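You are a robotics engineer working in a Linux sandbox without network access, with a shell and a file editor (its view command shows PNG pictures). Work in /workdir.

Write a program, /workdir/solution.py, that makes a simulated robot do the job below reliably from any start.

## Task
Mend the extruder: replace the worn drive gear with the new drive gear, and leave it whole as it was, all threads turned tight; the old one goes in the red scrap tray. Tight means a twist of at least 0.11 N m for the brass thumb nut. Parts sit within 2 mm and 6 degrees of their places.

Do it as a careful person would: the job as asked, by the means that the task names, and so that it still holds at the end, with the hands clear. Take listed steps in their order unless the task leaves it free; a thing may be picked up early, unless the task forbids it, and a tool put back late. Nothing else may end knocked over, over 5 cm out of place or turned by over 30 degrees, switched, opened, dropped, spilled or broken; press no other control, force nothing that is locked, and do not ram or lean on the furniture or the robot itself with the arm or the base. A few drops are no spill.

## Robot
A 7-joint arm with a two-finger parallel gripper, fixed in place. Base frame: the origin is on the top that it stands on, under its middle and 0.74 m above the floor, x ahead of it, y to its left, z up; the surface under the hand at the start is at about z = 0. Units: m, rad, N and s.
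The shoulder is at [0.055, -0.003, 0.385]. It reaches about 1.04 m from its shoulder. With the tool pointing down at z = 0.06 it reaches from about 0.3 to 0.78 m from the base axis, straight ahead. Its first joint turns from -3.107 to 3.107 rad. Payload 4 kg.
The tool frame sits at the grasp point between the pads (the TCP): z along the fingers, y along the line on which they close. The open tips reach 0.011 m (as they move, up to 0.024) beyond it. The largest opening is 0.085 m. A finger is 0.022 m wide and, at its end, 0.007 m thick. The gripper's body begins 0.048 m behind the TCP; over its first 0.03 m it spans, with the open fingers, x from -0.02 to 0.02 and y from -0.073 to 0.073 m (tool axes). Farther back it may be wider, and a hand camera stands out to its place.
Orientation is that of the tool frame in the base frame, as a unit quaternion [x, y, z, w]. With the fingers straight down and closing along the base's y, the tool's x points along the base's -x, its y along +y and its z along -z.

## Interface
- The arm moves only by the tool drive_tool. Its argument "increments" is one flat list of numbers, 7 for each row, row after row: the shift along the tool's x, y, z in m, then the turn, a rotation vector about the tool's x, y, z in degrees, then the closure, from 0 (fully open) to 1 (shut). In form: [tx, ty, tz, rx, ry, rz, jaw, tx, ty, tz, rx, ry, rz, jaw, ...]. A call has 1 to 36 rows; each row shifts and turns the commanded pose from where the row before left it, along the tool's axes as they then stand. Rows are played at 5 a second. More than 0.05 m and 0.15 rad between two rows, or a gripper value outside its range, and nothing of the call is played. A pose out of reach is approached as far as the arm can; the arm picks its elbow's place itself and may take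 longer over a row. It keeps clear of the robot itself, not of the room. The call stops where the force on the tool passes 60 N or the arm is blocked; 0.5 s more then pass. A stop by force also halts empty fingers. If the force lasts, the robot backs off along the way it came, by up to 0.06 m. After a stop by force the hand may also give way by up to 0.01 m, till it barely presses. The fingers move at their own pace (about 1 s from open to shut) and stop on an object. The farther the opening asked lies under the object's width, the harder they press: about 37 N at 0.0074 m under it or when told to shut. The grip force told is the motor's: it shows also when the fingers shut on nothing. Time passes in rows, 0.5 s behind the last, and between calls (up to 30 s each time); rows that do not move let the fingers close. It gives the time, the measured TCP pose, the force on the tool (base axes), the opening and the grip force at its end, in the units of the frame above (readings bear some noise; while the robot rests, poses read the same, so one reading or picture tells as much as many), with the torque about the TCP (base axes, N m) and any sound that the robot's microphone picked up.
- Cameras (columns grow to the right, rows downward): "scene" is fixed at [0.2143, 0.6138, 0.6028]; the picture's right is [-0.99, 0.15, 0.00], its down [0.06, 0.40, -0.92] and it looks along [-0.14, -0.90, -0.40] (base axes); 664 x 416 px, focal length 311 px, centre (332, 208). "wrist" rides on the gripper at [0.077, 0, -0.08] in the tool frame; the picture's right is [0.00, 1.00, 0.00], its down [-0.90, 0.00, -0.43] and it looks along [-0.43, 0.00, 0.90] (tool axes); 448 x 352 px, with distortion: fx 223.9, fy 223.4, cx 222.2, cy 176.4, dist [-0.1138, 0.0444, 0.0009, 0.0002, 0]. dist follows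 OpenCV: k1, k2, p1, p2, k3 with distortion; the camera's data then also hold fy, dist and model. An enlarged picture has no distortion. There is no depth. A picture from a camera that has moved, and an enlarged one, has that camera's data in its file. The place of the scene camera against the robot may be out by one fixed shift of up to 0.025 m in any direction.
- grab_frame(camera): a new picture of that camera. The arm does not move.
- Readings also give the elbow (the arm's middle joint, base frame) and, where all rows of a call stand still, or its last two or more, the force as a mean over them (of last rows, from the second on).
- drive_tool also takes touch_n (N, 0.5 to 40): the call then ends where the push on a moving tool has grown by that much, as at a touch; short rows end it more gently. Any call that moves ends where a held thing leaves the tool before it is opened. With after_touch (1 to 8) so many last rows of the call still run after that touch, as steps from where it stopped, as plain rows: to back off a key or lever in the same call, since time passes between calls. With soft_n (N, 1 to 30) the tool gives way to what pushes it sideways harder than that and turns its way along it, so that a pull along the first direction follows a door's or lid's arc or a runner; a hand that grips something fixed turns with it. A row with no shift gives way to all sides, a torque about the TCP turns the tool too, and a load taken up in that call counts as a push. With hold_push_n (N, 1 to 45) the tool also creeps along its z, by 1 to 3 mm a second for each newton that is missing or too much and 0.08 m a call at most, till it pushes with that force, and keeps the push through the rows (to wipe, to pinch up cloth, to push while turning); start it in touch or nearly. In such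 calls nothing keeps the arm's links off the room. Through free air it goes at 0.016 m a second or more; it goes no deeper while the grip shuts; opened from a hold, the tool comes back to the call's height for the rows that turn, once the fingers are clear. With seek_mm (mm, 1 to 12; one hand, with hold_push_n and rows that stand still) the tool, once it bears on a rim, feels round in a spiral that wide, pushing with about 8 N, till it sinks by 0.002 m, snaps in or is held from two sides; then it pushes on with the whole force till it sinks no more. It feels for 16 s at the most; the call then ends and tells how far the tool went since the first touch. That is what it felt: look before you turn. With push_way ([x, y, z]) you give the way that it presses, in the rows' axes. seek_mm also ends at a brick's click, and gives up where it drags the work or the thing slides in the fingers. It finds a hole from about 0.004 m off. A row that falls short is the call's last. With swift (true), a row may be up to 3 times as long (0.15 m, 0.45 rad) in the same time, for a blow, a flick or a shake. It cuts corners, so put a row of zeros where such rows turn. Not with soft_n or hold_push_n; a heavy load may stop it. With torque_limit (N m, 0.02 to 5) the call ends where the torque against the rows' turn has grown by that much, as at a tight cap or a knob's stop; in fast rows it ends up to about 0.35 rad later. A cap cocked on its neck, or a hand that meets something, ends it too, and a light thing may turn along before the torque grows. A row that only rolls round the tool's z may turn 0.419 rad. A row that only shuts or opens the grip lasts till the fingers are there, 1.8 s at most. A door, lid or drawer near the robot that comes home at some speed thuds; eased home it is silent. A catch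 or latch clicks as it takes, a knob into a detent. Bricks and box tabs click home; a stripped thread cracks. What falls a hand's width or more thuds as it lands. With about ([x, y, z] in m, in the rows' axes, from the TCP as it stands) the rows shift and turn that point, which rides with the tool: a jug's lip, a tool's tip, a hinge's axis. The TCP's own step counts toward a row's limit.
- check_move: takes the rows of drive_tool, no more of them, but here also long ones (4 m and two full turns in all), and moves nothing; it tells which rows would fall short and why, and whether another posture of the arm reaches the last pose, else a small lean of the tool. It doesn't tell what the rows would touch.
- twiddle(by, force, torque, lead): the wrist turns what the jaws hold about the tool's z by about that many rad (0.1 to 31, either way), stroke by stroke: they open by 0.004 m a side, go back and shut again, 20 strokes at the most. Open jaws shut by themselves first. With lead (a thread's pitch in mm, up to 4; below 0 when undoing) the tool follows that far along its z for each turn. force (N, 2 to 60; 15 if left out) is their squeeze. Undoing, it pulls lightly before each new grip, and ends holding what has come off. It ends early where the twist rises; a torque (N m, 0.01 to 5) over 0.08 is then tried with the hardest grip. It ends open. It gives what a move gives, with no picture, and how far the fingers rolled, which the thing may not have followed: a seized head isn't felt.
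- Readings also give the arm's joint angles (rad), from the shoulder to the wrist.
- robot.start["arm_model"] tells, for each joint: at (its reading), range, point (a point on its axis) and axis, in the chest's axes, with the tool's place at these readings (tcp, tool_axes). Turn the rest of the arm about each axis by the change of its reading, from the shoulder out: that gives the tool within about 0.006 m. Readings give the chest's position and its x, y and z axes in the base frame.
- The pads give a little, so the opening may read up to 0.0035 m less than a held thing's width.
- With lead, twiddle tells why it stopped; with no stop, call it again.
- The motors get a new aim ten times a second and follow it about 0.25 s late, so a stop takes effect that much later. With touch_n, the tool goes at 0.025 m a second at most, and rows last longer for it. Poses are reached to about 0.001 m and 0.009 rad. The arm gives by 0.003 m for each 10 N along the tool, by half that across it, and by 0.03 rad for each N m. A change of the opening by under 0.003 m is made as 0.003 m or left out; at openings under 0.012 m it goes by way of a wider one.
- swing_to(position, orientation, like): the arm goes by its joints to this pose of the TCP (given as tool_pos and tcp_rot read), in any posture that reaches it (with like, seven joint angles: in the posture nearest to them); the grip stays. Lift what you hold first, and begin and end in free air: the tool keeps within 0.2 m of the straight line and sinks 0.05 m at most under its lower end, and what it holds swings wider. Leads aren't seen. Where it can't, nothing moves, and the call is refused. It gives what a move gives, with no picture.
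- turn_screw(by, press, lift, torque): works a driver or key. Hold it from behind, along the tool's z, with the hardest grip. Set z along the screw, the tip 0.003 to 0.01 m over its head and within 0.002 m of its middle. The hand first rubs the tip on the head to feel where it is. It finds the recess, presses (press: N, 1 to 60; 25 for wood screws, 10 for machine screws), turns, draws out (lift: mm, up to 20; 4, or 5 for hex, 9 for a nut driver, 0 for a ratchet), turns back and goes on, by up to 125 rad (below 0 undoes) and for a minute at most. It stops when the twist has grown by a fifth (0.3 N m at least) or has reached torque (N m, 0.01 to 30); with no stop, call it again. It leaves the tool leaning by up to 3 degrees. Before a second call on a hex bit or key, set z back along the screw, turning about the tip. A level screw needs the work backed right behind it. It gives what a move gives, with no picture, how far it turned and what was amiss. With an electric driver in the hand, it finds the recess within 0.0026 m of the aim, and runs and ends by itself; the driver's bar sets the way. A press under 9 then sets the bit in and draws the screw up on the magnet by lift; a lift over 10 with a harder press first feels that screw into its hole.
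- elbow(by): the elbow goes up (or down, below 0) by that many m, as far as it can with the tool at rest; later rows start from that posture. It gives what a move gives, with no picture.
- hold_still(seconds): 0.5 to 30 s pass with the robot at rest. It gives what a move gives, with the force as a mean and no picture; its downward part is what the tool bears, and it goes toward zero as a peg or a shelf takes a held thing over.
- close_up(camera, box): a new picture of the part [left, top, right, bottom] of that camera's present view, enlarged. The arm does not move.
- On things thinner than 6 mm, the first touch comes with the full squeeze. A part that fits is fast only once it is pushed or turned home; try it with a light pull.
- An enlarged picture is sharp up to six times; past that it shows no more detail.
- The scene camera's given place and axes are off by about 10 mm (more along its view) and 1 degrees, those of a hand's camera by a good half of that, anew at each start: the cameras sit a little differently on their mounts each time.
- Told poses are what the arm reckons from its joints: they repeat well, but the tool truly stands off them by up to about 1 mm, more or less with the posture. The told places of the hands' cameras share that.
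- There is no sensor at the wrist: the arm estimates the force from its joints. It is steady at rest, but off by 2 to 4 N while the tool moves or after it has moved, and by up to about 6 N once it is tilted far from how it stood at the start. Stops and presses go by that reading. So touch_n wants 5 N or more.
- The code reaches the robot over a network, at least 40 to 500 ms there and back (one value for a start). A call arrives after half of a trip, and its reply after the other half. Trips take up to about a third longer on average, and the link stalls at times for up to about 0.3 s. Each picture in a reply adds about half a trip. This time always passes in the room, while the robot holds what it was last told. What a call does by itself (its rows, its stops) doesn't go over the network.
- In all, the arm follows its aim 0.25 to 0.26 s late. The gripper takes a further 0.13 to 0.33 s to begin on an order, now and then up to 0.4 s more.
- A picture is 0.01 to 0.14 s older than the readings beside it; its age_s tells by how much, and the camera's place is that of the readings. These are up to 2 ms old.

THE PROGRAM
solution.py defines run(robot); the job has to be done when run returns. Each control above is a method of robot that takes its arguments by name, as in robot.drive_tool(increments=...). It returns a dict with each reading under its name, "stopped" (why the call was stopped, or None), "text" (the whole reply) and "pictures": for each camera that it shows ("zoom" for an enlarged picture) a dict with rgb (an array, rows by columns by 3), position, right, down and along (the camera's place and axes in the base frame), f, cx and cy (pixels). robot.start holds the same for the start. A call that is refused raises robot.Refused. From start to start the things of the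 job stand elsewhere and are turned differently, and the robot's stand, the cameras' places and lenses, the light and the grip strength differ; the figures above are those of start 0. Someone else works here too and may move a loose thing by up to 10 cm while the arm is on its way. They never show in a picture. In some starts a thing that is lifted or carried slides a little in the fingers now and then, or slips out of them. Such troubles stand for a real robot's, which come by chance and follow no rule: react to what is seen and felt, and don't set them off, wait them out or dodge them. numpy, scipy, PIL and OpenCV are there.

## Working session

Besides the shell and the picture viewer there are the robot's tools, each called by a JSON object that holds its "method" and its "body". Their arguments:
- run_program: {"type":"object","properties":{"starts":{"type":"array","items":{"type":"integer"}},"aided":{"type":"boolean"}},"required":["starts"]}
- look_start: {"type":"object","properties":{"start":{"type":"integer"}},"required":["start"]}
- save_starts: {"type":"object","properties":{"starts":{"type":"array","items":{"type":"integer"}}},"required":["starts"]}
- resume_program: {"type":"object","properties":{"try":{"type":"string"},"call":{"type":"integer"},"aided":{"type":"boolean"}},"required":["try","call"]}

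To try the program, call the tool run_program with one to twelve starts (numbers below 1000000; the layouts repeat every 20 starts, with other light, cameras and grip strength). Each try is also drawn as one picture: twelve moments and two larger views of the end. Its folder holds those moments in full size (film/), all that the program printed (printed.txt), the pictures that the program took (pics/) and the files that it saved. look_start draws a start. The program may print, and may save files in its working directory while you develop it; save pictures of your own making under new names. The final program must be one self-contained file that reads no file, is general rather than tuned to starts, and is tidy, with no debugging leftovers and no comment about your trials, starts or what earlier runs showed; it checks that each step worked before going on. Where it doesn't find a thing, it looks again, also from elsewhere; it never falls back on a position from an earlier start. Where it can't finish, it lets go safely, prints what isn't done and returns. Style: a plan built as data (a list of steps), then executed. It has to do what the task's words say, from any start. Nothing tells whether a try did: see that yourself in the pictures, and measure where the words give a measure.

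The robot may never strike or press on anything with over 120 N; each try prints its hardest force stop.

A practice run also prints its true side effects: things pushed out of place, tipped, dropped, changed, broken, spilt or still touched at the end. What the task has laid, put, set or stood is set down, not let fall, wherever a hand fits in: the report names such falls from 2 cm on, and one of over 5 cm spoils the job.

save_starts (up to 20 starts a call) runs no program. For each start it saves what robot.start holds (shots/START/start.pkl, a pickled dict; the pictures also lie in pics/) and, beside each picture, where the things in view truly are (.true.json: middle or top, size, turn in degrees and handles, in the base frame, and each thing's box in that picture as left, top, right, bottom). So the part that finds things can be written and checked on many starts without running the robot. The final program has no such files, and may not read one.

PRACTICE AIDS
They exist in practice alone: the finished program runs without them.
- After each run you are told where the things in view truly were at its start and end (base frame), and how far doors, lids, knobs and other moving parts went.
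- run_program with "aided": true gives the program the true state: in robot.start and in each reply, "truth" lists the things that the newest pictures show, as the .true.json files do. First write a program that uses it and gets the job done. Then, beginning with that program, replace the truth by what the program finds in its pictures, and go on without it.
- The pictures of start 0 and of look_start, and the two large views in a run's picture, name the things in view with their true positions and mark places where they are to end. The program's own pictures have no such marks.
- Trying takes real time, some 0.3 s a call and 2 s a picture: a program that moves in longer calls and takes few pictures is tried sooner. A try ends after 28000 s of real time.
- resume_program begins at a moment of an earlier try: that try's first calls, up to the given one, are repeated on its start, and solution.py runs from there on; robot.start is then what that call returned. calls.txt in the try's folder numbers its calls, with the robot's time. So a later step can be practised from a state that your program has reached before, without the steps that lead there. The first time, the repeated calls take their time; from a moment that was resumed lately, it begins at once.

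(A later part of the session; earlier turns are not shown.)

```bash
cd /workdir && awk '$1>=305 && $1<=410' runs/016_start6/log.txt | cut -c1-250 | grep -v "search" | head -170
```

```text
 306  577.1      = look_at(new gear, [  56.4 -161.6    0. ], 0.01172, (GEAR,GEAR_ON_SIDE,GEAR_INVERTED)) -> True 
 306  577.1        now GEAR_ON_SIDE <[  57.6 -161.5   13.6] 97.4 s0.86> true new [  57.4 -162.5   15. ] yaw -173 tilt 90
 306  577.1     = find -> . 
 306  577.1     = best_grasp(new gear, ., ()) -> (4.842,-0.2443) 
 306  577.1     > reach_for(new gear, 4.842, -0.2443)
 307  583.6      ~drive 9  p=[  58.2 -163.4  139.5] y=277.5 F=[1.1, 0.8, 0.7] Tz=0.05 w=31.7 g=0.0 j3=-0.46 
 308  583.6      = look_at(new gear, [  57.6 -161.5    0. ], 0.012, (GEAR_ON_SIDE)) -> True 
 308  583.6        now GEAR_ON_SIDE <[  57.  -162.2   13.6] 97.8 s0.82> true new [  57.4 -162.5   15. ] yaw -173 tilt 90
 309  586.7      ~drive 4  p=[  57.4 -163.5   85.6] y=277.5 F=[0.2, 0.2, 1.2] Tz=-0.04 w=25.6 g=0.0 j3=-0.25 ["out of reach, approached as far as the arm can: row 2 (row 2: the arm would meet the robot's body; short by 0.004 m and 0.0 rad)"]
 310  586.7      = look_at(new gear, [  57.  -162.2    0. ], 0.005, (GEAR_ON_SIDE)) -> True 
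 310  586.7        now GEAR_ON_SIDE <[  56.8 -162.6   13.6] 97.6 s0.77> true new [  57.4 -162.5   15. ] yaw -173 tilt 90
 311  588.3      ~drive 1  p=[  57.2 -164.1   85.9] y=277.4 F=[0.5, 0.5, 0.7] Tz=0.01 w=25.6 g=0.0 j3=-0.25 
 312  589.5      ~drive 7 ['touch_n'] p=[  57.5 -165.1   84.9] y=277.4 F=[0.5, 0.6, 0.7] Tz=0.01 w=25.6 g=0.0 j3=-0.25 ["out of reach, approached as far as the arm can: row 2 (row 2: the arm would meet the robot's body; short by 0.004 m and 0.0 rad)"
 313  590.6      ~drive 2  p=[  57.5 -165.1   85. ] y=277.4 F=[0.5, 0.7, 0.7] Tz=0.0 w=25.6 g=0.1 j3=-0.25 
 314  590.6      = look_at(new gear, [  56.8 -162.6    0. ], 0.003, (GEAR_ON_SIDE)) -> True 
 314  590.6        now GEAR_ON_SIDE <[  57.1 -162.2   13.6] 96.6 s0.79> true new [  57.4 -162.5   15. ] yaw -173 tilt 90
 315  592.1      ~drive 1  p=[  57.4 -163.7   84.7] y=277.4 F=[0.3, 0.6, 0.9] Tz=-0.01 w=25.6 g=0.0 j3=-0.24 
 315  592.1     = reach_for -> True 
 316  593.8      ~drive 2  p=[  57.3 -163.7   84.7] y=277.4 F=[0.2, 0.3, 1.0] Tz=0.01 w=0.0 g=34.6 j3=-0.24 
 317  595.6      ~drive 2  p=[  57.3 -163.7   84.7] y=277.4 F=[0.4, 0.6, 0.9] Tz=-0.01 w=22.0 g=0.0 j3=-0.24 
 317  595.6     = take(new gear, <[  57.1 -162.2   13.6] 96.6 s0.79>) -> False 
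 317  595.6       hold [-0.1  0.8 11.8] lean 0.1 <[  56.1 -160.9   73.3] -167.8 s0.00> true new [  57.4 -162.5   15. ] yaw -173 tilt 90
 317  595.6     > find(new gear, 0)
 317  595.6      > stand_back((0,-0.09,0.22,215))
 318  597.5       ~drive 6  p=[  58.4 -164.3  197.3] y=277.3 F=[0.4, 1.3, 0.8] Tz=-0.05 w=22.0 g=0.1 j3=-0.63 
 319  600.0       ~drive 8  p=[ -0.  -89.9 277. ] y=214.7 F=[0.7, 0.0, -0.9] Tz=-0.08 w=85.3 g=0.1 j3=-0.52 
 320  601.6       ~swing 0  p=[  0.5 -90.2 219.4] y=214.9 F=[1.4, 0.2, 1.6] Tz=0.12 w=85.3 g=0.1 j3=-0.47 
 321  601.6       frame new(57,-163,15/90) sink(-39,-166,11) fan(-117,-4,10) nut(-22,-107,9) nut(-60,-77,9) worn(-141,-115,19/90) tray(-140,-113,20)
 321  601.6      = stand_back -> . 
 321  601.6      = suspects(new gear, .) -> ([  57.1 -162.2    0. ],[111.2 299.    0. ],[ 74.  336.4   0. ],[ 87.7 289.4   0. ],[ 56.9 129.3   0. ],[  57.5 -162.2    0. ],[190.7  69.5   0. ],[-93.7 103.4   0. ],[-53.3 262.1   0. ],[-148.6  263.8    0
 324  601.6      = look_at(new gear, [  57.1 -162.2    0. ], 0.01172, (GEAR,GEAR_ON_SIDE,GEAR_INVERTED)) -> True 
 324  601.6        now GEAR_ON_SIDE <[  56.3 -161.6   13.6] 95.6 s0.84> true new [  57.4 -162.5   15. ] yaw -173 tilt 90
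 324  601.6     = find -> . 
 324  601.6     = best_grasp(new gear, ., (4.842)) -> (3.239,-0.2443) 
 324  601.6     > reach_for(new gear, 3.239, -0.2443)
 325  606.2      ~drive 6  p=[  54.5 -161.9  139.6] y=185.6 F=[-0.5, 0.4, 0.3] Tz=0.0 w=31.7 g=0.1 j3=-0.27 
 326  606.2      = look_at(new gear, [  56.3 -161.6    0. ], 0.012, (GEAR_ON_SIDE)) -> True 
 326  606.2        now GEAR_ON_SIDE <[  55.8 -162.    13.6] 96.6 s1.01> true new [  57.4 -162.5   15. ] yaw -173 tilt 90
 327  608.9      ~drive 4  p=[  54.1 -162.6   52.8] y=185.7 F=[1.4, -0.2, 1.3] Tz=-0.04 w=25.6 g=0.1 j3=-0.16 
 328  608.9      = look_at(new gear, [  55.8 -162.     0. ], 0.005, (GEAR_ON_SIDE)) -> True 
 328  608.9        now GEAR_ON_SIDE <[  53.4 -162.    13.6] 97.9 s0.90> true new [  57.4 -162.5   15. ] yaw -173 tilt 90
 329  610.6      ~drive 1  p=[  51.9 -162.3   53.1] y=185.7 F=[1.4, -0.7, 0.2] Tz=-0.04 w=25.6 g=0.1 j3=-0.16 
 330  612.8      ~drive 7 ['touch_n'] p=[  51.3 -162.1   27.3] y=185.7 F=[0.5, -0.2, 1.3] Tz=0.11 w=25.6 g=0.1 j3=-0.13 
 331  613.9      ~drive 2  p=[  51.4 -162.1   27.5] y=185.7 F=[0.7, -0.1, 1.6] Tz=0.1 w=25.6 g=0.0 j3=-0.13 
 332  613.9      = look_at(new gear, [  53.4 -162.     0. ], 0.003, (GEAR_ON_SIDE)) -> True 
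 332  613.9        now GEAR_ON_SIDE <[  57.  -161.7   13.6] 97.0 s0.95> true new [  57.4 -162.5   15. ] yaw -173 tilt 90
 333  615.3      ~drive 1  p=[  53.3 -162.2   27.5] y=185.7 F=[1.4, 0.0, 1.7] Tz=0.11 w=25.6 g=0.0 j3=-0.13 
 333  615.3     = reach_for -> True 
 334  617.1      ~drive 2  p=[  53.3 -162.1   27.5] y=185.7 F=[1.4, -0.2, 1.7] Tz=0.1 w=14.0 g=42.6 j3=-0.13 
 335  617.1     = take(new gear, <[  57.  -161.7   13.6] 97.0 s0.95>) -> True 
 335  617.1       hold [-0.4  0.6 14.4] lean -14.1 <[  57.1 -161.2   13.6] 95.0 s0.00> true new [  57.4 -162.5   15. ] yaw -174 tilt 90
 335  617.1      hold [-0.4  0.6 14.4] lean -14.1 <[  57.1 -161.2   13.6] 95.0 s0.00> true new [  57.4 -162.5   15. ] yaw -174 tilt 90
 335  617.1    > turn_over(new gear, 1)
 335  617.1     > stand_back()
 336  619.6      ~drive 6  p=[  53.6 -162.   140.1] y=185.7 F=[0.7, 0.2, 0.0] Tz=-0.04 w=14.0 g=42.9 j3=-0.27 
 337  621.3      ~drive 5  p=[ -0.3 -89.5 220.3] y=215.0 F=[1.7, -0.2, 0.3] Tz=0.07 w=14.0 g=43.0 j3=-0.47 
 338  622.7      ~swing 0  p=[ -0.2 -89.6 219.8] y=215.0 F=[1.4, 0.0, 0.5] Tz=0.05 w=14.0 g=43.1 j3=-0.56 
 339  622.7      frame new(-1,-91,206/90) sink(-39,-166,11) fan(-117,-4,10) nut(-22,-107,9) nut(-60,-77,9) worn(-141,-115,19/90) tray(-140,-113,20)
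 339  622.7     = stand_back -> . 
 339  622.7     = tipping_spot(new gear, .) -> ([  25.  -169.8    0. ],2.443) 
 340  626.2     ~drive 11  p=[  24.3 -170.   139.6] y=140.2 F=[1.1, 0.8, 0.6] Tz=-0.06 w=14.0 g=42.5 j3=-0.03 
 340  626.2     > set_down(new gear, [  25.  -169.8    0. ], 2.443)
 341  627.8      ~drive 4  p=[  22.  -168.4   42.3] y=140.2 F=[0.9, 1.0, 0.2] Tz=0.13 w=0.0 g=34.5 j3=-0.25 ['stopped in row 4: the held thing left the tool; the commanded pose is now the measured one']
 342  629.3      ~drive 4  p=[  21.9 -168.5   42.4] y=140.2 F=[1.1, 0.9, 0.4] Tz=0.09 w=0.0 g=34.7 j3=-0.24 ['heard: thud, thud, thud, thud']
 342  629.3     ! set_down Slipped()
 342  629.3    ! turn_over Slipped()
 342  629.3   ! stand_up Slipped()
 342  629.3  ! recover Slipped()
 342  629.3  > recover(new gear)
 342  629.3   > is_seated(new gear)
 343  631.1    ~drive 5  p=[  22.4 -168.4  140.6] y=140.2 F=[-0.3, 1.2, -0.4] Tz=0.04 w=0.0 g=35.0 j3=-0.34 
 344  633.2    ~drive 7  p=[ -0.1   0.2 139.8] y=180.1 F=[1.1, 1.4, 1.2] Tz=0.01 w=60.8 g=0.0 j3=-0.30 
 345  633.2    = on_seat(new gear, 0.002) -> None 
 346  636.5    ~drive 10  p=[ -0.4  -0.3 139.5] y=248.7 F=[1.4, 0.4, 0.3] Tz=-0.03 w=60.8 g=0.0 j3=-0.62 
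 347  636.5    = on_seat(new gear, 0.002) -> None 
 347  636.5   = is_seated -> False 
 347  636.5   > pick_up(new gear)
 347  636.5    > find(new gear, 0)
 347  636.5     > stand_back((0,-0.09,0.22,215))
 348  639.6      ~drive 5  p=[ -0.3 -88.8 220.4] y=215.0 F=[2.0, 0.0, 1.0] Tz=0.02 w=85.3 g=0.1 j3=-0.75 
 349  641.3      ~swing 0  p=[ -0.3 -89.1 219.7] y=214.9 F=[1.9, 0.0, 0.9] Tz=0.06 w=85.3 g=0.1 j3=-0.47 
 350  641.3      frame new(449,-1223,-725/90) sink(-39,-166,11) fan(-117,-4,10) nut(-22,-107,9) nut(-60,-77,9) worn(-141,-115,19/90) tray(-140,-113,20)
 350  641.3     = stand_back -> . 
 350  641.3     = suspects(new gear, .) -> ([ 217.8 -129.4    0. ],[412.8  -4.3   0. ],[ 43. 121.   0.],[ 78.1 332.2   0. ],[-151.3  261.1    0. ]) 
 353  641.3     = look_at(new gear, [ 217.8 -129.4    0. ], 0.01172, (GEAR,GEAR_ON_SIDE,GEAR_INVERTED)) -> False 
 356  641.3     = look_at(new gear, [412.8  -4.3   0. ], 0.01172, (GEAR,GEAR_ON_SIDE,GEAR_INVERTED)) -> False 
 359  641.3     = look_at(new gear, [ 43. 121.   0.], 0.01172, (GEAR,GEAR_ON_SIDE,GEAR_INVERTED)) -> False 
 362  641.3     = look_at(new gear, [ 78.1 332.2   0. ], 0.01172, (GEAR,GEAR_ON_SIDE,GEAR_INVERTED)) -> False 
 362  641.3     = look_at(new gear, [-151.3  261.1    0. ], 0.01172, (GEAR,GEAR_ON_SIDE,GEAR_INVERTED)) -> False 
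 362  641.3     > stand_back((0.04,-0.1,0.24,270))
 363  656.1      ~drive 7  p=[ 39.6 -99.4 239.6] y=270.3 F=[0.7, -0.2, 0.5] Tz=0.02 w=85.3 g=0.0 j3=-0.80 
 364  658.0      ~swing 0  p=[  39.7 -100.1  239.8] y=270.2 F=[0.5, 0.2, 0.8] Tz=-0.04 w=85.3 g=0.1 j3=-0.76 
 365  658.0      frame new(449,-1223,-725/90) sink(-39,-166,11) fan(-117,-4,10) nut(-22,-107,9) nut(-60,-77,9) worn(-141,-115,19/90) tray(-140,-113,20)
 365  658.0     = stand_back -> . 
 365  658.0     = suspects(new gear, .) -> () 
 365  658.0     > stand_back((-0.08,-0.1,0.24,180))
 366  661.6      ~drive 12  p=[-80.3 -99.7 239.6] y=179.6 F=[1.0, -0.2, 0.6] Tz=0.14 w=85.3 g=0.0 j3=-0.29 
 367  662.9      ~swing 0  p=[ -80.1 -100.   239.8] y=179.9 F=[1.4, -0.3, 0.4] Tz=0.07 w=85.3 g=0.1 j3=-0.36 
 368  662.9      frame new(449,-1223,-725/90) sink(-39,-166,11) fan(-117,-4,10) nut(-22,-107,9) nut(-60,-77,9) worn(-141,-115,19/90) tray(-140,-113,20)
 368  662.9     = stand_back -> . 
 368  662.9     = suspects(new gear, .) -> () 
 368  662.9     > stand_back((0.02,-0.16,0.26,150))
 369  664.9      ~drive 4  p=[  19.8 -159.4  260.8] y=149.8 F=[0.3, 0.8, 0.9] Tz=-0.01 w=85.3 g=0.0 j3=-0.32 
 370  666.2      ~swing 0  p=[  20.1 -159.6  259.6] y=149.9 F=[1.4, 0.6, -0.1] Tz=-0.06 w=85.3 g=0.0 j3=-0.46 
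 371  666.2      frame new(449,-1223,-725/90) sink(-39,-166,11) fan(-117,-4,10) nut(-22,-107,9) nut(-60,-77,9) worn(-141,-115,19/90) tray(-140,-113,20)
 371  666.2     = stand_back -> . 
 371  666.2     = suspects(new gear, .) -> () 
 371  666.2     > stand_back((-0.05,-0.06,0.32,300))
 372  669.4      ~drive 10  p=[  20.3 -159.9  259.7] y=229.3 F=[2.0, 0.2, -0.1] Tz=0.01 w=85.3 g=0.0 j3=-0.73 
 373  671.9      ~drive 9  p=[-50.1 -59.3 319.9] y=300.3 F=[0.1, 0.7, 0.7] Tz=0.03 w=85.3 g=0.0 j3=-1.03 
 374  674.8      ~swing 0  p=[-50.3 -59.8 320.3] y=300.0 F=[0.3, 1.1, 0.2] Tz=0.05 w=85.3 g=0.0 j3=-0.30 
 375  674.8      frame new(449,-1223,-725/90) sink(-39,-166,11) fan(-117,-4,10) nut(-22,-107,9) nut(-60,-77,9) worn(-141,-115,19/90) tray(-140,-113,20)
 375  674.8     = stand_back -> . 
 375  674.8     = suspects(new gear, .) -> ([-91.6 100.8   0. ],[-103.7  257.9    0. ]) 
 378  674.8     = look_at(new gear, [-91.6 100.8   0. ], 0.01172, (GEAR,GEAR_ON_SIDE,GEAR_INVERTED)) -> False 
 381  674.8     = look_at(new gear, [-103.7  257.9    0. ], 0.01172, (GEAR,GEAR_ON_SIDE,GEAR_INVERTED)) -> False 
 381  674.8     > stand_back((-0.1,-0.12,0.28,320))
 382  682.7      ~drive 3  p=[-100.  -120.7  280.2] y=319.9 F=[1.4, -0.1, 0.7] Tz=0.0 w=85.3 g=0.2 j3=-0.39 
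 383  684.1      ~swing 0  p=[-100.4 -119.8  280.1] y=319.8 F=[2.1, 0.1, 1.3] Tz=0.02 w=85.3 g=0.1 j3=-0.20 
 384  684.1      frame new(449,-1223,-725/90) sink(-39,-166,11) fan(-117,-4,10) nut(-22,-107,9) nut(-60,-77,9) worn(-141,-115,19/90) tray(-140,-113,20)
 384  684.1     = stand_back -> . 
 384  684.1     = suspects(new gear, .) -> ([-90.6 103.7   0. ],[-62.5 250.6   0. ],[-92.9 289.5   0. ]) 
 387  684.1     = look_at(new gear, [-90.6 103.7   0. ], 0.01172, (GEAR,GEAR_ON_SIDE,GEAR_INVERTED)) -> False 
 390  684.1     = look_at(new gear, [-62.5 250.6   0. ], 0.01172, (GEAR,GEAR_ON_SIDE,GEAR_INVERTED)) -> True 
 390  684.1       now GEAR_INVERTED <[-59.2 239.6  14. ] 134.8 s0.92> true fan [-116.8   -4.4   10. ] yaw -4 tilt 0
 390  684.1    = find -> . 
 390  684.1    = best_grasp(new gear, ., ()) -> (4.712,-0.4538) 
 390  684.1    > reach_for(new gear, 4.712, -0.4538)
 391  693.8     ~drive 11  p=[-58.8 235.  140. ] y=270.1 F=[1.3, 1.8, 2.1] Tz=-0.03 w=30.2 g=0.0 j3=0.49 
 392  693.8     = look_at(new gear, [-59.2 239.6   0. ], 0.012, (GEAR_INVERTED)) -> False 
 392  693.8    = reach_for -> False 
 392  693.8    > find(new gear, 0)
 392  693.8     > stand_back((0,-0.09,0.22,215))
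 393  696.9      ~drive 9  p=[  0.4 -90.5 220.8] y=214.9 F=[0.8, 0.4, 1.2] Tz=0.06 w=85.3 g=0.0 j3=0.39 
 394  700.2      ~swing 0  p=[ -0.1 -89.6 220.2] y=215.2 F=[-0.5, -0.2, 0.3] Tz=-0.01 w=85.3 g=0.0 j3=-0.56 
 395  700.2      frame new(449,-1223,-725/90) sink(-39,-166,11) fan(-117,-4,10) nut(-22,-107,9) nut(-60,-77,9) worn(-141,-115,19/90) tray(-140,-113,20)
 395  700.2     = stand_back -> . 
 395  700.2     = suspects(new gear, .) -> ([-59.2 239.6   0. ],[-93.2 318.9   0. ],[ 43.4 248.1   0. ],[-11.5 375.3   0. ],[197.8 148.2   0. ],[-151.3  261.     0. ],[45.7 71.3  0. ],[170.1 112.4   0. ],[254.2  83.2   0. ]) 
 398  700.2     = look_at(new gear, [-59.2 239.6   0. ], 0.01172, (GEAR,GEAR_ON_SIDE,GEAR_INVERTED)) -> False 
 398  700.2     = look_at(new gear, [-93.2 318.9   0. ], 0.01172, (GEAR,GEAR_ON_SIDE,GEAR_INVERTED)) -> False 
 401  700.2     = look_at(new gear, [ 43.4 248.1   0. ], 0.01172, (GEAR,GEAR_ON_SIDE,GEAR_INVERTED)) -> False 
 404  700.2     = look_at(new gear, [-11.5 375.3   0. ], 0.01172, (GEAR,GEAR_ON_SIDE,GEAR_INVERTED)) -> True 
 404  700.2       now GEAR_INVERTED <[-11.5 367.1  14. ] 134.8 s0.76> true fan [-116.8   -4.4   10. ] yaw -4 tilt 0
 404  700.2    = find -> . 
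 404  700.2    = best_grasp(new gear, ., (4.712)) -> (4.712,-0.4538) 
 404  700.2    > reach_for(new gear, 4.712, -0.4538)
 405  711.2     ~drive 13  p=[-15.3 325.2 153.1] y=268.7 F=[-2.9, 4.7, 5.5] Tz=0.04 w=33.1 g=0.0 j3=-0.21 ['stops so far: 1, the hardest at 66 N', 'stopped in row 13: the force on the tool passed its limit at 66 N (the readings are from after the sto
 405  711.2    ! reach_for Unfinished('the arm was stopped (stopped in row 13: the force on the tool passed its limit at 66 N (the readings are from after the stop); the commanded pose is now the measured one)')
 405  711.2   ! pick_up Unfinished('the arm was stopped (stopped in row 13: the force on the tool passed its limit at 66 N (the readings are from after the stop); the commanded pose is now the measured one)')
 405  711.2  ! recover Unfinished('the arm was stopped (stopped in row 13: the force on the tool passed its limit at 66 N (the readings are from after the stop); the commanded pose is now the measured one)')
 405  711.2  > withdraw()
 406  714.5   ~drive 12  p=[  0.5 -79.3 249.7] y=179.5 F=[1.5, -0.2, 0.3] Tz=0.03 w=30.2 g=0.0 j3=-0.42 ['stops so far: 1, the hardest at 66 N']
```

```bash
cd /workdir && for s in 0 8 16; do echo "=== $s"; n=$(grep -n "> recover" runs/016_start$s/log.txt | tail -1 | cut -d: -f1); tail -n +$((n-4)) runs/016_start$s/log.txt | grep -v -E "stand_back|~swing" | cut -c1-210 | tr -s ' ' | head -48; done
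```

```text
=== 0
 110 275.1 DROP ('fan', False) [ 0. 0. 140.] [ 77.3 -138.4 140. ] 0 4
 111 277.7 ~drive 10 p=[ 77.8 -138.1 139.3] y=179.9 F=[-0.3, -0.8, -0.5] Tz=0.2 w=43.9 g=0.1 j3=0.25 ['heard: thud']
 111 277.7 ! park Slipped()
 111 277.7 ! take_off Slipped()
 111 277.7 > recover(fan)
 111 277.7 > is_seated(fan)
 112 279.3 ~drive 5 p=[ 0.6 0.3 139.7] y=179.9 F=[1.6, -0.3, 0.4] Tz=0.09 w=60.0 g=0.0 j3=0.23 
 113 279.3 search FAN <[ 2.8 0.7 79.3] 0.4 s0.20>
 113 279.3 = on_seat(fan, 0.002) -> None 
 114 282.1 ~drive 10 p=[ -0.3 0.4 139.5] y=248.9 F=[0.2, 0.1, -0.3] Tz=0.15 w=60.0 g=0.0 j3=-0.09 
 115 282.1 search FAN <[-1.9 0.7 85.4] 1.7 s0.16>
 115 282.1 = on_seat(fan, 0.002) -> None 
 115 282.1 = is_seated -> False 
 115 282.1 > pick_up(fan)
 115 282.1 > find(fan, 0)
 116 283.9 ~drive 5 p=[ -0. -90.3 220.3] y=214.7 F=[0.7, -0.5, 0.1] Tz=0.13 w=85.1 g=0.1 j3=0.05 
 118 284.7 frame new(84,-66,14) sink(0,0,75) fan(36,-47,17/170) nut(17,-108,9) nut(-37,-103,9) tray(-141,-109,20)
 118 284.7 = suspects(fan, .) -> ([ 38.1 -47.7 0. ],[26.7 46.7 0. ],[ 1.6 -6.7 84. ],[ 8.8 8.5 60. ],[-75.1 117.9 0. ],[ 232.4 -115.5 0. ],[ 42. -45.8 0. ],[-35. 292.7 0. ]) 
 119 284.7 search FAN <[ 35.2 -49.6 19.9] -75.1 s0.57>
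 120 284.7 search FAN_INVERTED <[ 38.1 -46.9 10.1] -77.1 s0.69>
 120 284.7 = look_at(fan, [ 38.1 -47.7 0. ], 0.017, (FAN,FAN_INVERTED)) -> True 
 120 284.7 now FAN_INVERTED <[ 38.1 -46.9 10. ] -77.1 s0.69> true fan [ 36.5 -46.9 17. ] yaw 16 tilt 170
 120 284.7 = find -> . 
 120 284.7 = best_grasp(fan, ., ()) -> (4.937,0) 
 120 284.7 > reach_for(fan, 4.937, 0)
 121 288.9 ~drive 10 p=[ 38.4 -47. 139.5] y=282.9 F=[-0.1, 0.8, 0.3] Tz=0.07 w=62.3 g=0.0 j3=-0.24 
 122 288.9 search FAN_INVERTED <[ 39.6 -51.4 22.8] -73.6 s0.87>
 122 288.9 = look_at(fan, [ 38.1 -46.9 0. ], 0.012, (FAN_INVERTED)) -> True 
 122 288.9 now FAN_INVERTED <[ 38.3 -46.8 10. ] -73.6 s0.87> true fan [ 36.5 -46.9 17. ] yaw 16 tilt 170
 123 293.6 ~drive 4 ['touch_n'] p=[ 38.6 -46.4 49.8] y=282.9 F=[0.7, -0.3, 0.7] Tz=0.19 w=56.4 g=0.1 j3=-0.17 
 124 293.6 search FAN_INVERTED <[ 37.5 -49.2 12.4] -74.1 s0.53>
 124 293.6 = look_at(fan, [ 38.3 -46.8 0. ], 0.005, (FAN_INVERTED)) -> False 
 124 293.6 = reach_for -> False 
 124 293.6 > find(fan, 0)
 125 295.4 ~drive 5 p=[ 38.8 -46.5 140.3] y=282.9 F=[-0.4, 1.2, -0.1] Tz=0.12 w=56.4 g=0.0 j3=-0.24 
 126 297.8 ~drive 9 p=[ 0.3 -90.8 220.4] y=215.1 F=[-0.8, 0.0, 0.4] Tz=-0.09 w=85.1 g=0.1 j3=0.07 
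 128 298.6 frame new(84,-66,14) sink(0,0,75) fan(36,-47,17/170) nut(17,-108,9) nut(-37,-103,9) tray(-141,-109,20)
 128 298.6 = suspects(fan, .) -> ([ 38.3 -46.8 0. ],[ 42. -45.8 0. ],[-77.1 119.9 0. ],[ 234.4 -113.6 0. ],[-33. 292.7 0. ]) 
 129 298.6 search FAN <[ 36.7 -47.5 14.1] -78.3 s0.61>
 130 298.6 search FAN_INVERTED <[ 38.2 -47. 10.2] -77.4 s0.72>
 130 298.6 = look_at(fan, [ 38.3 -46.8 0. ], 0.017, (FAN,FAN_INVERTED)) -> True 
 130 298.6 now FAN_INVERTED <[ 38.3 -47. 10. ] -77.4 s0.72> true fan [ 36.5 -46.9 17. ] yaw 16 tilt 170
 130 298.6 = find -> . 
 130 298.6 = best_grasp(fan, ., (4.937)) -> (4.933,0) 
 130 298.6 > reach_for(fan, 4.933, 0)
 131 302.9 ~drive 10 p=[ 38.5 -47.1 139.9] y=282.5 F=[0.9, 0.1, 1.6] Tz=0.06 w=62.3 g=0.0 j3=-0.22 
 132 302.9 search FAN_INVERTED <[ 39.1 -51.5 22.7] -73.8 s0.85>
 132 302.9 = look_at(fan, [ 38.3 -47. 0. ], 0.012, (FAN_INVERTED)) -> True 
=== 8
 221 431.5 DROP ('heat sink', True) [-107.6 -17.5 140. ] [ -0.5 0.1 140. ] 0 3
 222 433.9 ~drive 9 p=[ -0.1 0.5 139.7] y=224.9 F=[-0.1, -1.6, -0.9] Tz=0.12 w=43.5 g=0.0 j3=0.05 ['heard: thud']
 222 433.9 ! insert Slipped()
 222 433.9 ! put_on Slipped()
 222 433.9 > recover(heat sink)
 222 433.9 > is_seated(heat sink)
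 223 435.9 ~drive 7 p=[ -0. 0.2 139.4] y=180.2 F=[0.2, -0.8, -1.4] Tz=0.07 w=59.7 g=0.0 j3=0.26 
 224 435.9 search SINK <[-0.9 -2.9 75.7] -0.3 s0.25>
 224 435.9 = on_seat(heat sink, 0.002) -> None 
 225 439.0 ~drive 10 p=[ -0.1 -0.4 139.5] y=248.8 F=[0.1, -1.7, -0.7] Tz=0.17 w=59.7 g=0.0 j3=-0.05 
 226 439.0 search SINK <[-0.9 -1.7 76.8] -1.2 s0.27>
 226 439.0 = on_seat(heat sink, 0.002) -> None 
 226 439.0 = is_seated -> False 
 226 439.0 > pick_up(heat sink)
 226 439.0 > find(heat sink, 0)
 227 441.0 ~drive 5 p=[ 0.3 -90.1 219.6] y=214.9 F=[-1.2, -1.0, -1.2] Tz=0.17 w=85.1 g=0.0 j3=0.12 
 229 441.8 frame new(1,0,62) sink(-75,-6,17/6) fan(102,-96,10) nut(-17,-109,9/180) nut(36,-101,9) worn(-141,-110,18) tray(-139,-110,20)
 229 441.8 = suspects(heat sink, .) -> ([-71.7 -2.6 0. ],[-112.9 -22.2 0. ],[ 218.9 -123.9 0. ]) 
 230 441.8 search SINK <[-76.2 -8.1 16.1] -137.0 s0.80>
 231 441.8 search SINK_INVERTED <[-75.4 -10.2 15. ] -137.3 s0.75>
 231 441.8 = look_at(heat sink, [-71.7 -2.6 0. ], 0.017, (SINK,SINK_INVERTED)) -> True 
 231 441.8 now SINK <[-76.5 -5.8 11. ] -137.0 s0.80> true sink [-75.3 -6.3 17. ] yaw 42 tilt 6
 231 441.8 = find -> . 
 231 441.8 = best_grasp(heat sink, ., ()) -> (3.892,0) 
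 231 441.8 > reach_for(heat sink, 3.892, 0)
 232 447.4 ~drive 5 p=[-76.7 -5.3 139.2] y=222.9 F=[-0.3, -0.7, 0.3] Tz=0.17 w=62.3 g=0.1 j3=0.07 
 233 447.4 search SINK <[-76. -5.2 11.9] -137.6 s0.75>
 233 447.4 = look_at(heat sink, [-76.5 -5.8 0. ], 0.012, (SINK)) -> True 
 233 447.4 now SINK <[-75.9 -5.1 11.6] -137.6 s0.75> true sink [-75.3 -6.3 17. ] yaw 42 tilt 6
 234 453.6 ~drive 4 ['touch_n'] p=[-75.5 -5.6 49.8] y=222.9 F=[-0.4, -0.4, -0.2] Tz=0.14 w=56.4 g=0.1 j3=0.06 
 235 453.6 search SINK <[-78.6 -7.3 17.5] -135.9 s0.83>
 235 453.6 = look_at(heat sink, [-75.9 -5.1 0.6], 0.005, (SINK)) -> True 
 235 453.6 now SINK <[-76.3 -4.9 12.2] -135.9 s0.83> true sink [-75.3 -6.3 17. ] yaw 42 tilt 6
 236 454.9 ~drive 1 p=[-76.7 -5.2 50.4] y=222.9 F=[-0.2, -0.4, -1.1] Tz=0.13 w=56.4 g=0.0 j3=0.06 
 237 457.0 ~drive 7 ['touch_n'] p=[-76. -5.1 25.1] y=222.9 F=[-0.7, -0.3, 0.7] Tz=0.21 w=56.4 g=0.1 j3=0.06 
 238 458.0 ~drive 2 p=[-76.2 -5.2 25.6] y=222.9 F=[-0.7, -0.4, 0.8] Tz=0.21 w=56.4 g=0.0 j3=0.06 
 239 458.0 search SINK <[-76.9 -6.2 13. ] -136.6 s0.59>
 239 458.0 = look_at(heat sink, [-76.3 -4.9 1.2], 0.003, (SINK)) -> False 
 239 458.0 = reach_for -> False 
 239 458.0 > find(heat sink, 0)
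 240 460.2 ~drive 6 p=[-76.3 -5.3 140.7] y=222.9 F=[-0.2, -0.5, -1.1] Tz=0.14 w=56.4 g=0.1 j3=0.07 
 241 461.8 ~drive 4 p=[ 0.3 -90.5 219.5] y=215.0 F=[0.6, -1.3, 1.0] Tz=0.11 w=85.1 g=0.1 j3=0.13 
 243 462.6 frame new(1,0,62) sink(-75,-6,17/6) fan(102,-96,10) nut(-17,-109,9/180) nut(36,-101,9) worn(-141,-110,18) tray(-139,-110,20)
 243 462.6 = suspects(heat sink, .) -> ([-76.3 -4.9 1.2],[ 218.9 -121.9 0. ]) 
 244 462.6 search SINK <[-75.5 -9.2 12.7] -137.0 s0.79>
 245 462.6 search SINK_INVERTED <[-75.4 -9.8 14.6] -137.0 s0.72>
 245 462.6 = look_at(heat sink, [-76.3 -4.9 1.2], 0.017, (SINK,SINK_INVERTED)) -> True 
 245 462.6 now SINK <[-75.6 -9. 12.2] -137.0 s0.79> true sink [-75.3 -6.3 17. ] yaw 42 tilt 6
=== 16
 219 386.6 DROP ('heat sink', True) [-118.8 -0.2 140. ] [ 0.3 0.1 140. ] 0 3
 220 388.9 ~drive 9 p=[ 0.2 -0.2 140.1] y=179.8 F=[-1.1, 1.6, 0.5] Tz=-0.15 w=43.7 g=0.1 j3=-0.17 ['heard: thud']
 220 388.9 ! insert Slipped()
 220 388.9 ! put_on Slipped()
 220 388.9 > recover(heat sink)
 220 388.9 > is_seated(heat sink)
 221 389.9 ~drive 2 p=[ 0.2 -0.3 140.1] y=179.8 F=[-1.0, 1.5, 0.5] Tz=-0.15 w=59.5 g=0.1 j3=-0.17 
 222 389.9 search SINK <[-1.1 -1.9 73.8] -0.4 s0.26>
 222 389.9 = on_seat(heat sink, 0.002) -> None 
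 223 392.6 ~drive 10 p=[ -0.2 0. 140.1] y=248.7 F=[-1.6, 0.4, -0.1] Tz=-0.04 w=59.5 g=0.2 j3=-0.47 
 224 392.6 search SINK <[-5. -4.4 81. ] -2.8 s0.15>
 224 392.6 = on_seat(heat sink, 0.002) -> None 
 224 392.6 = is_seated -> False 
 224 392.6 > pick_up(heat sink)
 224 392.6 > find(heat sink, 0)
 225 394.6 ~drive 5 p=[ 0.1 -90.4 220.4] y=214.9 F=[-1.5, 0.0, -0.9] Tz=-0.17 w=85.2 g=0.0 j3=-0.56 
 227 395.6 frame 
 227 395.6 = suspects(heat sink, .) -> ([-113.7 -4.1 0. ],[-151.3 36. 0. ],[-178.2 237.3 0. ],[22.4 -3.8 0. ]) 
 228 395.6 search SINK <[-136.6 -5. 11.1] 113.5 s0.14>
 229 395.6 search SINK_INVERTED <[-127.3 -4.7 12.1] 103.5 s0.20>
 229 395.6 = look_at(heat sink, [-113.7 -4.1 0. ], 0.017, (SINK,SINK_INVERTED)) -> False 
 230 395.6 search SINK <[-147.5 32.6 10.6] -167.7 s0.40>
 231 395.6 search SINK_INVERTED <[-148.9 31.7 11.5] -167.2 s1.28>
 231 395.6 = look_at(heat sink, [-151.3 36. 0. ], 0.017, (SINK,SINK_INVERTED)) -> True 
 231 395.6 now SINK_INVERTED <[-149.1 32. 11. ] -167.2 s1.28> 
 231 395.6 = find -> . 
 231 395.6 = best_grasp(heat sink, ., ()) -> (4.935,0) 
 231 395.6 > reach_for(heat sink, 4.935, 0)
 232 404.9 ~drive 10 p=[-149. 32.7 139.4] y=282.9 F=[-0.4, 2.1, -0.9] Tz=-0.24 w=62.4 g=0.2 j3=-0.63 
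 233 404.9 search SINK_INVERTED <[-148.8 31.3 11. ] -167.3 s1.38>
 233 404.9 = look_at(heat sink, [-149.1 32. 0. ], 0.012, (SINK_INVERTED)) -> True 
 233 404.9 now SINK_INVERTED <[-148.7 30.7 12.8] -167.3 s1.38> 
 234 409.6 ~drive 4 ['touch_n'] p=[-147.6 30.2 51.6] y=282.9 F=[0.5, 1.2, 1.3] Tz=-0.04 w=56.4 g=0.0 j3=-0.48 
 235 409.6 search SINK_INVERTED <[-149.4 31.8 11. ] -167.2 s1.31>
 235 409.6 = look_at(heat sink, [-148.7 30.7 1.8], 0.005, (SINK_INVERTED)) -> True 
 235 409.6 now SINK_INVERTED <[-149.2 30.9 12.5] -167.2 s1.31> 
 236 410.6 ~drive 1 p=[-149.3 30.5 51.8] y=282.9 F=[0.1, 0.7, 0.9] Tz=-0.06 w=56.4 g=0.1 j3=-0.48 
 237 412.6 ~drive 7 ['touch_n'] p=[-149.1 30.9 26.7] y=282.9 F=[0.1, 0.9, 0.7] Tz=-0.04 w=56.4 g=0.2 j3=-0.44 
 238 413.7 ~drive 2 p=[-149.3 30.9 26.7] y=282.9 F=[0.0, 1.0, 0.5] Tz=-0.03 w=56.4 g=0.1 j3=-0.44 
 239 413.7 search SINK_INVERTED <[-149.2 31.9 10.9] -167.3 s1.18>
 239 413.7 = look_at(heat sink, [-149.2 30.9 1.5], 0.003, (SINK_INVERTED)) -> True 
 239 413.7 now SINK_INVERTED <[-149.1 31.1 11.9] -167.3 s1.18> 
 239 413.7 = reach_for -> True 
 240 415.4 ~drive 2 p=[-149.3 30.9 26.8] y=282.9 F=[0.0, 0.9, 1.3] Tz=-0.05 w=40.1 g=42.4 j3=-0.44 
 241 415.4 search SINK_INVERTED <[-150.1 31.8 10.7] -167.1 s0.95>
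 241 415.4 = take(heat sink, <[-149.1 31.1 11.9] -167.3 s1.18>) -> True 
 241 415.4 hold [-0.1 0.6 14.9] lean 0.2 <[-149.9 30.8 11.9] -167.1 s0.00> 
 241 415.4 hold [-0.1 0.6 14.9] lean 0.2 <[-149.9 30.8 11.9] -167.1 s0.00> 
```

```bash
cd /workdir && for s in 16; do echo "=== $s"; n=$(grep -n "> recover" runs/016_start$s/log.txt | tail -1 | cut -d: -f1); tail -n +$((n+50)) runs/016_start$s/log.txt | grep -v -E "stand_back|~swing|search" | cut -c1-170 | tr -s ' ' | head -90; done
```

```text
=== 16
 243 419.8 ~drive 9 p=[ 0.1 -90.5 220.5] y=215.0 F=[-0.6, 0.8, 1.3] Tz=-0.2 w=40.1 g=42.8 j3=-0.46 
 245 420.6 frame 
 245 420.6 = free_spot(heat sink, .) -> ([-118.8 -0.3 0. ],3.142) 
 246 422.5 ~drive 6 p=[-119.2 -0.2 139.8] y=179.7 F=[-0.3, -1.4, 0.9] Tz=-0.15 w=40.1 g=43.0 j3=-0.18 
 247 422.5 frame 
 247 422.5 > set_down(heat sink, [-118.8 -0.3 0. ], 3.142)
 248 424.2 ~drive 5 p=[-118.8 -1.2 39.7] y=179.8 F=[-0.6, 0.8, 1.5] Tz=-0.17 w=40.1 g=43.1 j3=-0.09 
 249 426.7 ~drive 14 ['touch_n'] p=[-118.8 -1.2 26.8] y=179.8 F=[-1.5, 0.3, 2.0] Tz=-0.04 w=40.1 g=43.3 j3=-0.08 ['stopped in row 10: the force on the tool chang
 250 428.0 ~drive 2 p=[-118.8 -1.2 26.7] y=179.8 F=[-1.1, 0.5, 1.2] Tz=-0.05 w=51.6 g=0.0 j3=-0.08 
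 251 429.8 ~drive 6 p=[-118.8 -0.9 140.3] y=179.8 F=[0.4, 0.6, -0.3] Tz=-0.23 w=51.6 g=0.1 j3=-0.18 
 251 429.8 > stand_up(heat sink)
 251 429.8 > find(heat sink)
 252 431.5 ~drive 5 p=[ 0.2 -90.4 219.8] y=215.3 F=[0.0, 0.5, 0.7] Tz=-0.11 w=85.2 g=0.0 j3=-0.46 
 254 432.4 frame 
 254 432.4 = suspects(heat sink, .) -> ([-118.8 -0.3 0. ],[-110.9 -4.1 0. ],[ 278.2 -139.1 0. ],[272.3 -30.9 0. ],[ 59.4 144.9 0. ],[21. -5.2 0. ]
 256 432.4 = look_at(heat sink, [-118.8 -0.3 0. ], 0.017, (SINK,SINK_INVERTED)) -> True 
 256 432.4 now SINK_INVERTED <[-118. -1.1 11. ] 89.9 s1.18> 
 256 432.4 = find -> . 
 256 432.4 > pick_up(heat sink)
 256 432.4 > find(heat sink, 0)
 257 435.7 ~drive 1 p=[ -0.2 -90.2 219.6] y=215.0 F=[0.2, 0.8, 1.1] Tz=-0.11 w=85.2 g=0.1 j3=-0.46 
 259 436.4 frame 
 259 436.4 = suspects(heat sink, .) -> ([-118. -1.1 0. ],[21. -5.2 0. ],[-185.1 230.3 0. ]) 
 261 436.4 = look_at(heat sink, [-118. -1.1 0. ], 0.017, (SINK,SINK_INVERTED)) -> True 
 261 436.4 now SINK_INVERTED <[-118. -1.2 11. ] 90.0 s1.22> 
 261 436.4 = find -> . 
 261 436.4 = best_grasp(heat sink, ., ()) -> (4.712,0) 
 261 436.4 > reach_for(heat sink, 4.712, 0)
 262 441.9 ~drive 8 p=[-118.4 -1. 139.7] y=270.0 F=[-0.9, 1.0, 0.3] Tz=-0.09 w=62.4 g=0.0 j3=-0.56 
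 263 441.9 = look_at(heat sink, [-118. -1.2 0. ], 0.012, (SINK_INVERTED)) -> True 
 263 441.9 now SINK_INVERTED <[-117.8 -1.4 11. ] 89.9 s1.23> 
 264 443.7 ~drive 4 p=[-117.3 -2. 50.3] y=270.0 F=[-1.1, 1.0, -0.6] Tz=-0.14 w=56.4 g=0.2 j3=-0.37 
 265 443.7 = look_at(heat sink, [-117.8 -1.4 0. ], 0.005, (SINK_INVERTED)) -> True 
 265 443.7 now SINK_INVERTED <[-118. -1.1 11. ] 90.0 s1.16> 
 266 444.7 ~drive 1 p=[-118. -0.9 50.5] y=269.9 F=[-1.3, 1.1, -0.6] Tz=-0.21 w=56.4 g=0.0 j3=-0.37 
 267 446.6 ~drive 7 ['touch_n'] p=[-118.1 -0.8 25.1] y=269.9 F=[-0.2, -0.1, 0.3] Tz=0.02 w=56.4 g=0.0 j3=-0.32 
 268 447.6 ~drive 2 p=[-118.1 -0.8 25.3] y=269.9 F=[-0.2, -0.1, 0.5] Tz=0.0 w=56.4 g=0.1 j3=-0.32 
 269 447.6 = look_at(heat sink, [-118. -1.1 0. ], 0.003, (SINK_INVERTED)) -> True 
 269 447.6 now SINK_INVERTED <[-117.8 -1.4 11. ] 89.9 s1.24> 
 270 448.5 ~drive 1 p=[-117.3 -1.4 25.2] y=269.9 F=[-0.5, 0.1, -0.1] Tz=0.04 w=56.4 g=0.0 j3=-0.31 
 270 448.5 = reach_for -> True 
 271 450.3 ~drive 2 p=[-117.4 -1.4 25.5] y=269.9 F=[-0.6, -0.1, 0.3] Tz=0.03 w=40.1 g=41.6 j3=-0.31 
 272 450.3 = take(heat sink, <[-117.8 -1.4 11. ] 89.9 s1.24>) -> True 
 272 450.3 hold [-0.1 0.4 14.5] lean -0.3 <[-117.8 -1.3 11. ] 89.8 s0.00> 
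 272 450.3 hold [-0.1 0.4 14.5] lean -0.3 <[-117.8 -1.3 11. ] 89.8 s0.00> 
 272 450.3 > turn_over(heat sink, 2)
 273 452.3 ~drive 6 p=[-117.8 -1.2 140.5] y=269.9 F=[-0.4, 2.2, -1.2] Tz=-0.06 w=40.1 g=41.8 j3=-0.57 
 274 454.4 ~drive 7 p=[ 0.3 -89.6 219.9] y=215.2 F=[-1.4, -0.9, -0.3] Tz=-0.22 w=40.1 g=41.9 j3=-0.47 
 276 455.1 frame 
 276 455.1 = tipping_spot(heat sink, .) -> ([ 4.5 -106.1 0. ],2.269) 
 277 458.3 ~drive 12 p=[ 4.6 -105.4 139.8] y=129.9 F=[0.2, 0.2, 0.0] Tz=-0.06 w=40.1 g=41.1 j3=0.03 
 277 458.3 > set_down(heat sink, [ 4.5 -106.1 0. ], 2.269)
 278 459.9 ~drive 5 p=[ 4.1 -106.4 39. ] y=130.0 F=[-0.8, 0.2, 0.6] Tz=-0.09 w=40.1 g=41.6 j3=-0.01 
 279 462.4 ~drive 13 ['touch_n'] p=[ 4.8 -106.5 25.4] y=130.0 F=[-1.2, 0.6, 1.4] Tz=0.05 w=40.1 g=41.6 j3=-0.01 ['stopped in row 9: the force on the tool change
 280 463.7 ~drive 2 p=[ 4.9 -106.5 25.4] y=130.0 F=[-1.0, 0.4, 1.1] Tz=0.06 w=51.6 g=0.1 j3=-0.01 
 281 465.5 ~drive 6 p=[ 4.9 -106.7 140.8] y=130.0 F=[0.5, 0.5, -0.8] Tz=-0.09 w=51.6 g=0.1 j3=0.04 
 281 465.5 > tip_over(SINK_INVERTED, [ 4.5 -106.1 0. ], 2.269, 0.0055, 0.02)
 282 466.9 ~drive 4 p=[ 1.9 -102.7 52.3] y=130.1 F=[-0.7, 0.1, 0.4] Tz=-0.11 w=54.7 g=0.1 j3=-0.28 
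 283 469.2 ~drive 9 ['touch_n'] p=[ 1.2 -102.2 27.3] y=130.1 F=[-1.4, -0.3, 0.1] Tz=-0.08 w=54.7 g=0.0 j3=-0.27 
 284 470.8 ~drive 2 p=[ 1.4 -102.4 27.4] y=130.1 F=[-1.2, 0.1, 0.9] Tz=-0.08 w=40.1 g=42.6 j3=-0.27 
 285 471.5 ~drive 1 p=[ 1.8 -103.1 62.6] y=130.1 F=[-2.3, -0.1, -0.4] Tz=-0.2 w=40.1 g=42.7 j3=-0.28 
 286 474.2 ~drive 13 p=[ 13.7 -117.9 49.7] y=130.0 F=[0.4, 0.9, 0.7] Tz=-0.27 w=40.1 g=42.7 j3=0.07 ["out of reach, approached as far as the arm can: row 9 (row
 287 477.2 ~drive 12 ['touch_n'] p=[ 13.7 -117.8 48.5] y=130.1 F=[0.3, 1.1, 0.8] Tz=-0.19 w=40.1 g=42.7 j3=0.07 
 288 478.6 ~drive 2 p=[ 13.7 -117.8 48.5] y=130.1 F=[0.3, 0.9, 0.9] Tz=-0.17 w=53.5 g=0.1 j3=0.07 
 289 479.6 ~drive 2 p=[ 4.2 -105.8 80.8] y=130.0 F=[0.4, 0.4, 0.9] Tz=-0.19 w=53.5 g=0.0 j3=0.11 
 290 483.4 ~drive 8 p=[-32.5 -62.6 146.8] y=129.9 F=[-0.3, -0.2, -0.8] Tz=-0.22 w=53.5 g=0.0 j3=-1.12 
 290 483.4 > tip_over(SINK_INVERTED, [ 4.5 -106.1 0. ], 2.269, 0.02, 0.0055)
 291 484.8 ~drive 4 p=[-13.4 -84.9 62.9] y=130.1 F=[-1.6, 0.9, -0.7] Tz=-0.08 w=53.5 g=0.0 j3=-1.04 
 292 486.6 ~drive 9 ['touch_n'] p=[-10.7 -87.7 52.7] y=130.0 F=[-1.1, 1.4, 0.5] Tz=0.11 w=53.5 g=0.0 j3=-1.03 ['stopped in row 6: the force on the tool changed by 
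 293 488.5 ~drive 2 p=[ -8.9 -80.3 55.1] y=129.0 F=[5.3, -15.7, 5.9] Tz=-0.81 w=0.0 g=32.9 j3=-1.03 
 294 490.8 ~drive 2 p=[ -9.2 -80.6 55.1] y=128.7 F=[-0.9, 1.3, -0.5] Tz=-0.18 w=54.5 g=0.0 j3=-1.03 
 295 491.7 ~drive 2 p=[-20.6 -75.4 84.4] y=129.8 F=[-0.9, 0.5, -0.7] Tz=-0.14 w=54.7 g=0.1 j3=-1.07 
 296 493.1 ~drive 4 p=[-28.5 -66.5 136.2] y=130.1 F=[-1.0, 1.0, -1.5] Tz=-0.18 w=54.5 g=0.0 j3=-1.12 
 296 493.1 > find(heat sink)
 297 495.9 ~drive 11 p=[-55.1 -24.5 201.9] y=215.6 F=[-1.7, -1.3, -0.9] Tz=-0.12 w=85.2 g=0.1 j3=-1.63 
 299 505.6 frame 
 299 505.6 = suspects(heat sink, .) -> ([ 4.5 -106.1 0. ],[ 278.2 -139.1 0. ],[276.5 -29.4 0. ],[ 60.8 143.5 0. ],[ 75.9 208.8 0. ],[25.1 -1. 0. ],[-
 301 505.6 = look_at(heat sink, [ 4.5 -106.1 0. ], 0.017, (SINK,SINK_INVERTED)) -> False 
 303 505.6 = look_at(heat sink, [ 278.2 -139.1 0. ], 0.017, (SINK,SINK_INVERTED)) -> False 
 305 505.6 = look_at(heat sink, [276.5 -29.4 0. ], 0.017, (SINK,SINK_INVERTED)) -> False 
 307 505.6 = look_at(heat sink, [ 60.8 143.5 0. ], 0.017, (SINK,SINK_INVERTED)) -> False 
 309 505.6 = look_at(heat sink, [ 75.9 208.8 0. ], 0.017, (SINK,SINK_INVERTED)) -> False 
 311 505.6 = look_at(heat sink, [25.1 -1. 0. ], 0.017, (SINK,SINK_INVERTED)) -> False 
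 311 505.6 = look_at(heat sink, [-179.6 235.9 0. ], 0.017, (SINK,SINK_INVERTED)) -> False 
 313 505.6 = look_at(heat sink, [-46.5 305.7 0. ], 0.017, (SINK,SINK_INVERTED)) -> False 
 314 529.8 ~drive 7 p=[ 40. -100. 240.6] y=270.1 F=[0.0, 0.1, 1.0] Tz=-0.19 w=85.2 g=0.1 j3=-0.75 
 316 530.7 frame 
 316 530.7 = suspects(heat sink, .) -> ([ 4.5 -106.1 0. ],[29.8 -7.2 0. ],[213.1 82.3 0. ],[-103.1 310.8 0. ]) 
 318 530.7 = look_at(heat sink, [ 4.5 -106.1 0. ], 0.017, (SINK,SINK_INVERTED)) -> False 
 320 530.7 = look_at(heat sink, [29.8 -7.2 0. ], 0.017, (SINK,SINK_INVERTED)) -> False 
```

```bash
cd /workdir && cat dev/photos.py dev/t4.py; ls runs/016_start8 runs/016_start8/pics | head -30
```

```text
import pickle,sys,json,glob,numpy as np,cv2,os
def pics(run):
    """map fits -> picture file by camera position and focal length"""
    out={}
    for j in glob.glob(run+'/pics/*_zoom.json'):
        d=json.load(open(j)); out[(tuple(np.round(d['position'],4)),round(d['f'],1),round(d['cx'],0))]=j[:-4]+'png'
    return out
def load(run):
    P=pics(run); F=pickle.load(open(run+'/fits.pkl','rb'))
    for f in F:
        p=f['pic']; f['file']=P.get((tuple(np.round(p['position'],4)),round(p['f'],1),round(p['cx'],0))); f['run']=run
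    return F
def montage(items,cols,out,w=224):
    ims=[]
    for im,t in items:
        im=cv2.imread(im) if isinstance(im,str) else im
        im=cv2.resize(im,(w,w*352//448),interpolation=cv2.INTER_AREA); cv2.putText(im,t,(2,11),0,0.38,(0,0,255),1); ims.append(im)
    while len(ims)%cols: ims.append(ims[0]*0)
    cv2.imwrite(out,np.vstack([np.hstack(ims[i:i+cols]) for i in range(0,len(ims),cols)]))
if __name__=='__main__':
    F=[f for f in load(sys.argv[1]) if f['shape']=='photo' and not f['tag'].endswith('4')]
    montage([(f['file'],f['tag']) for f in F],8,'pics/m.png',230)
import sys; sys.path.insert(0,'.')
from final import *
from photos import load, montage
import final, time
NAME={v:k for k,v in vars(final).items() if isinstance(v,Shape)}
SH={'nut':NUT,'new':GEAR,'worn':GEAR,'fan':FAN,'sink':SINK}
def view(f):
    return View({**f['pic'],'rgb':cv2.imread(f['file'])[...,::-1].copy()},f['mount'])
def draw(v,shape,pose,k=2):
    im=cv2.resize(v.rgb[...,::-1].copy(),None,fx=k,fy=k,interpolation=cv2.INTER_CUBIC)
    for p in v.pixels(pose.position+shape.outline[:,:3]@pose.axes.T*MM): cv2.circle(im,tuple(int(round((x+.5)*k-.5)) for x in p),1,(255,0,0),-1)
    return im
def cases():
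    for s in (2,5,13,0,1,6,7,9,12,18,19):
        for f in load(f'runs/014_start{s}'):
            if f['shape']=='photo' and f['file'] and f['truth']:
                n,c,y,t=min(f['truth'],key=lambda t:np.linalg.norm(t[1]-f['point']))
                if np.linalg.norm(c-f['point'])<0.03 and c[2]>0 and n in SH:
                    r=[r for r in f['raw'] if 'centre' in r and np.allclose(r['centre'][:2],c[:2])][0]
                    yield s,f,n,np.array(r['centre']),t
def stance(n,t):
    sh=SH[n]
    if t<45 or (n=='nut' and t>135): return sh
    if t>135: return FALLEN[sh][-1]
    return FALLEN[sh][0] if sh.round else None
if __name__=='__main__':
    items=[]
    for s,f,n,c,t in cases():
        st=stance(n,t)
        if s==5 and st and st.tips and f['pic']['position'][2]<0.2:
            v=view(f); p=v.search(st,Pose(c+st.height/2*UP,np.eye(3)),4*MM); items.append((draw(v,st,p)[130:-130,180:-180] if st.width<.03 else draw(v,st,p),f'{NAME[st]} {p.score:.2f} {np.round((p.position-c-st.height/2*UP)*1000,1)}'))
    montage(items,5,'pics/m.png',380)
runs/016_start8:
calls.txt
film
film.png
fits.pkl
log.txt
pics
printed.txt
solution.py

runs/016_start8/pics:
000_scene.json
000_scene.png
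000_wrist.json
000_wrist.png
006_wrist.json
006_wrist.png
007_zoom.json
007_zoom.png
010_zoom.json
010_zoom.png
011_wrist.json
011_wrist.png
013_zoom.json
013_zoom.png
014_wrist.json
014_wrist.png
019_zoom.json
019_zoom.png
022_zoom.json
```

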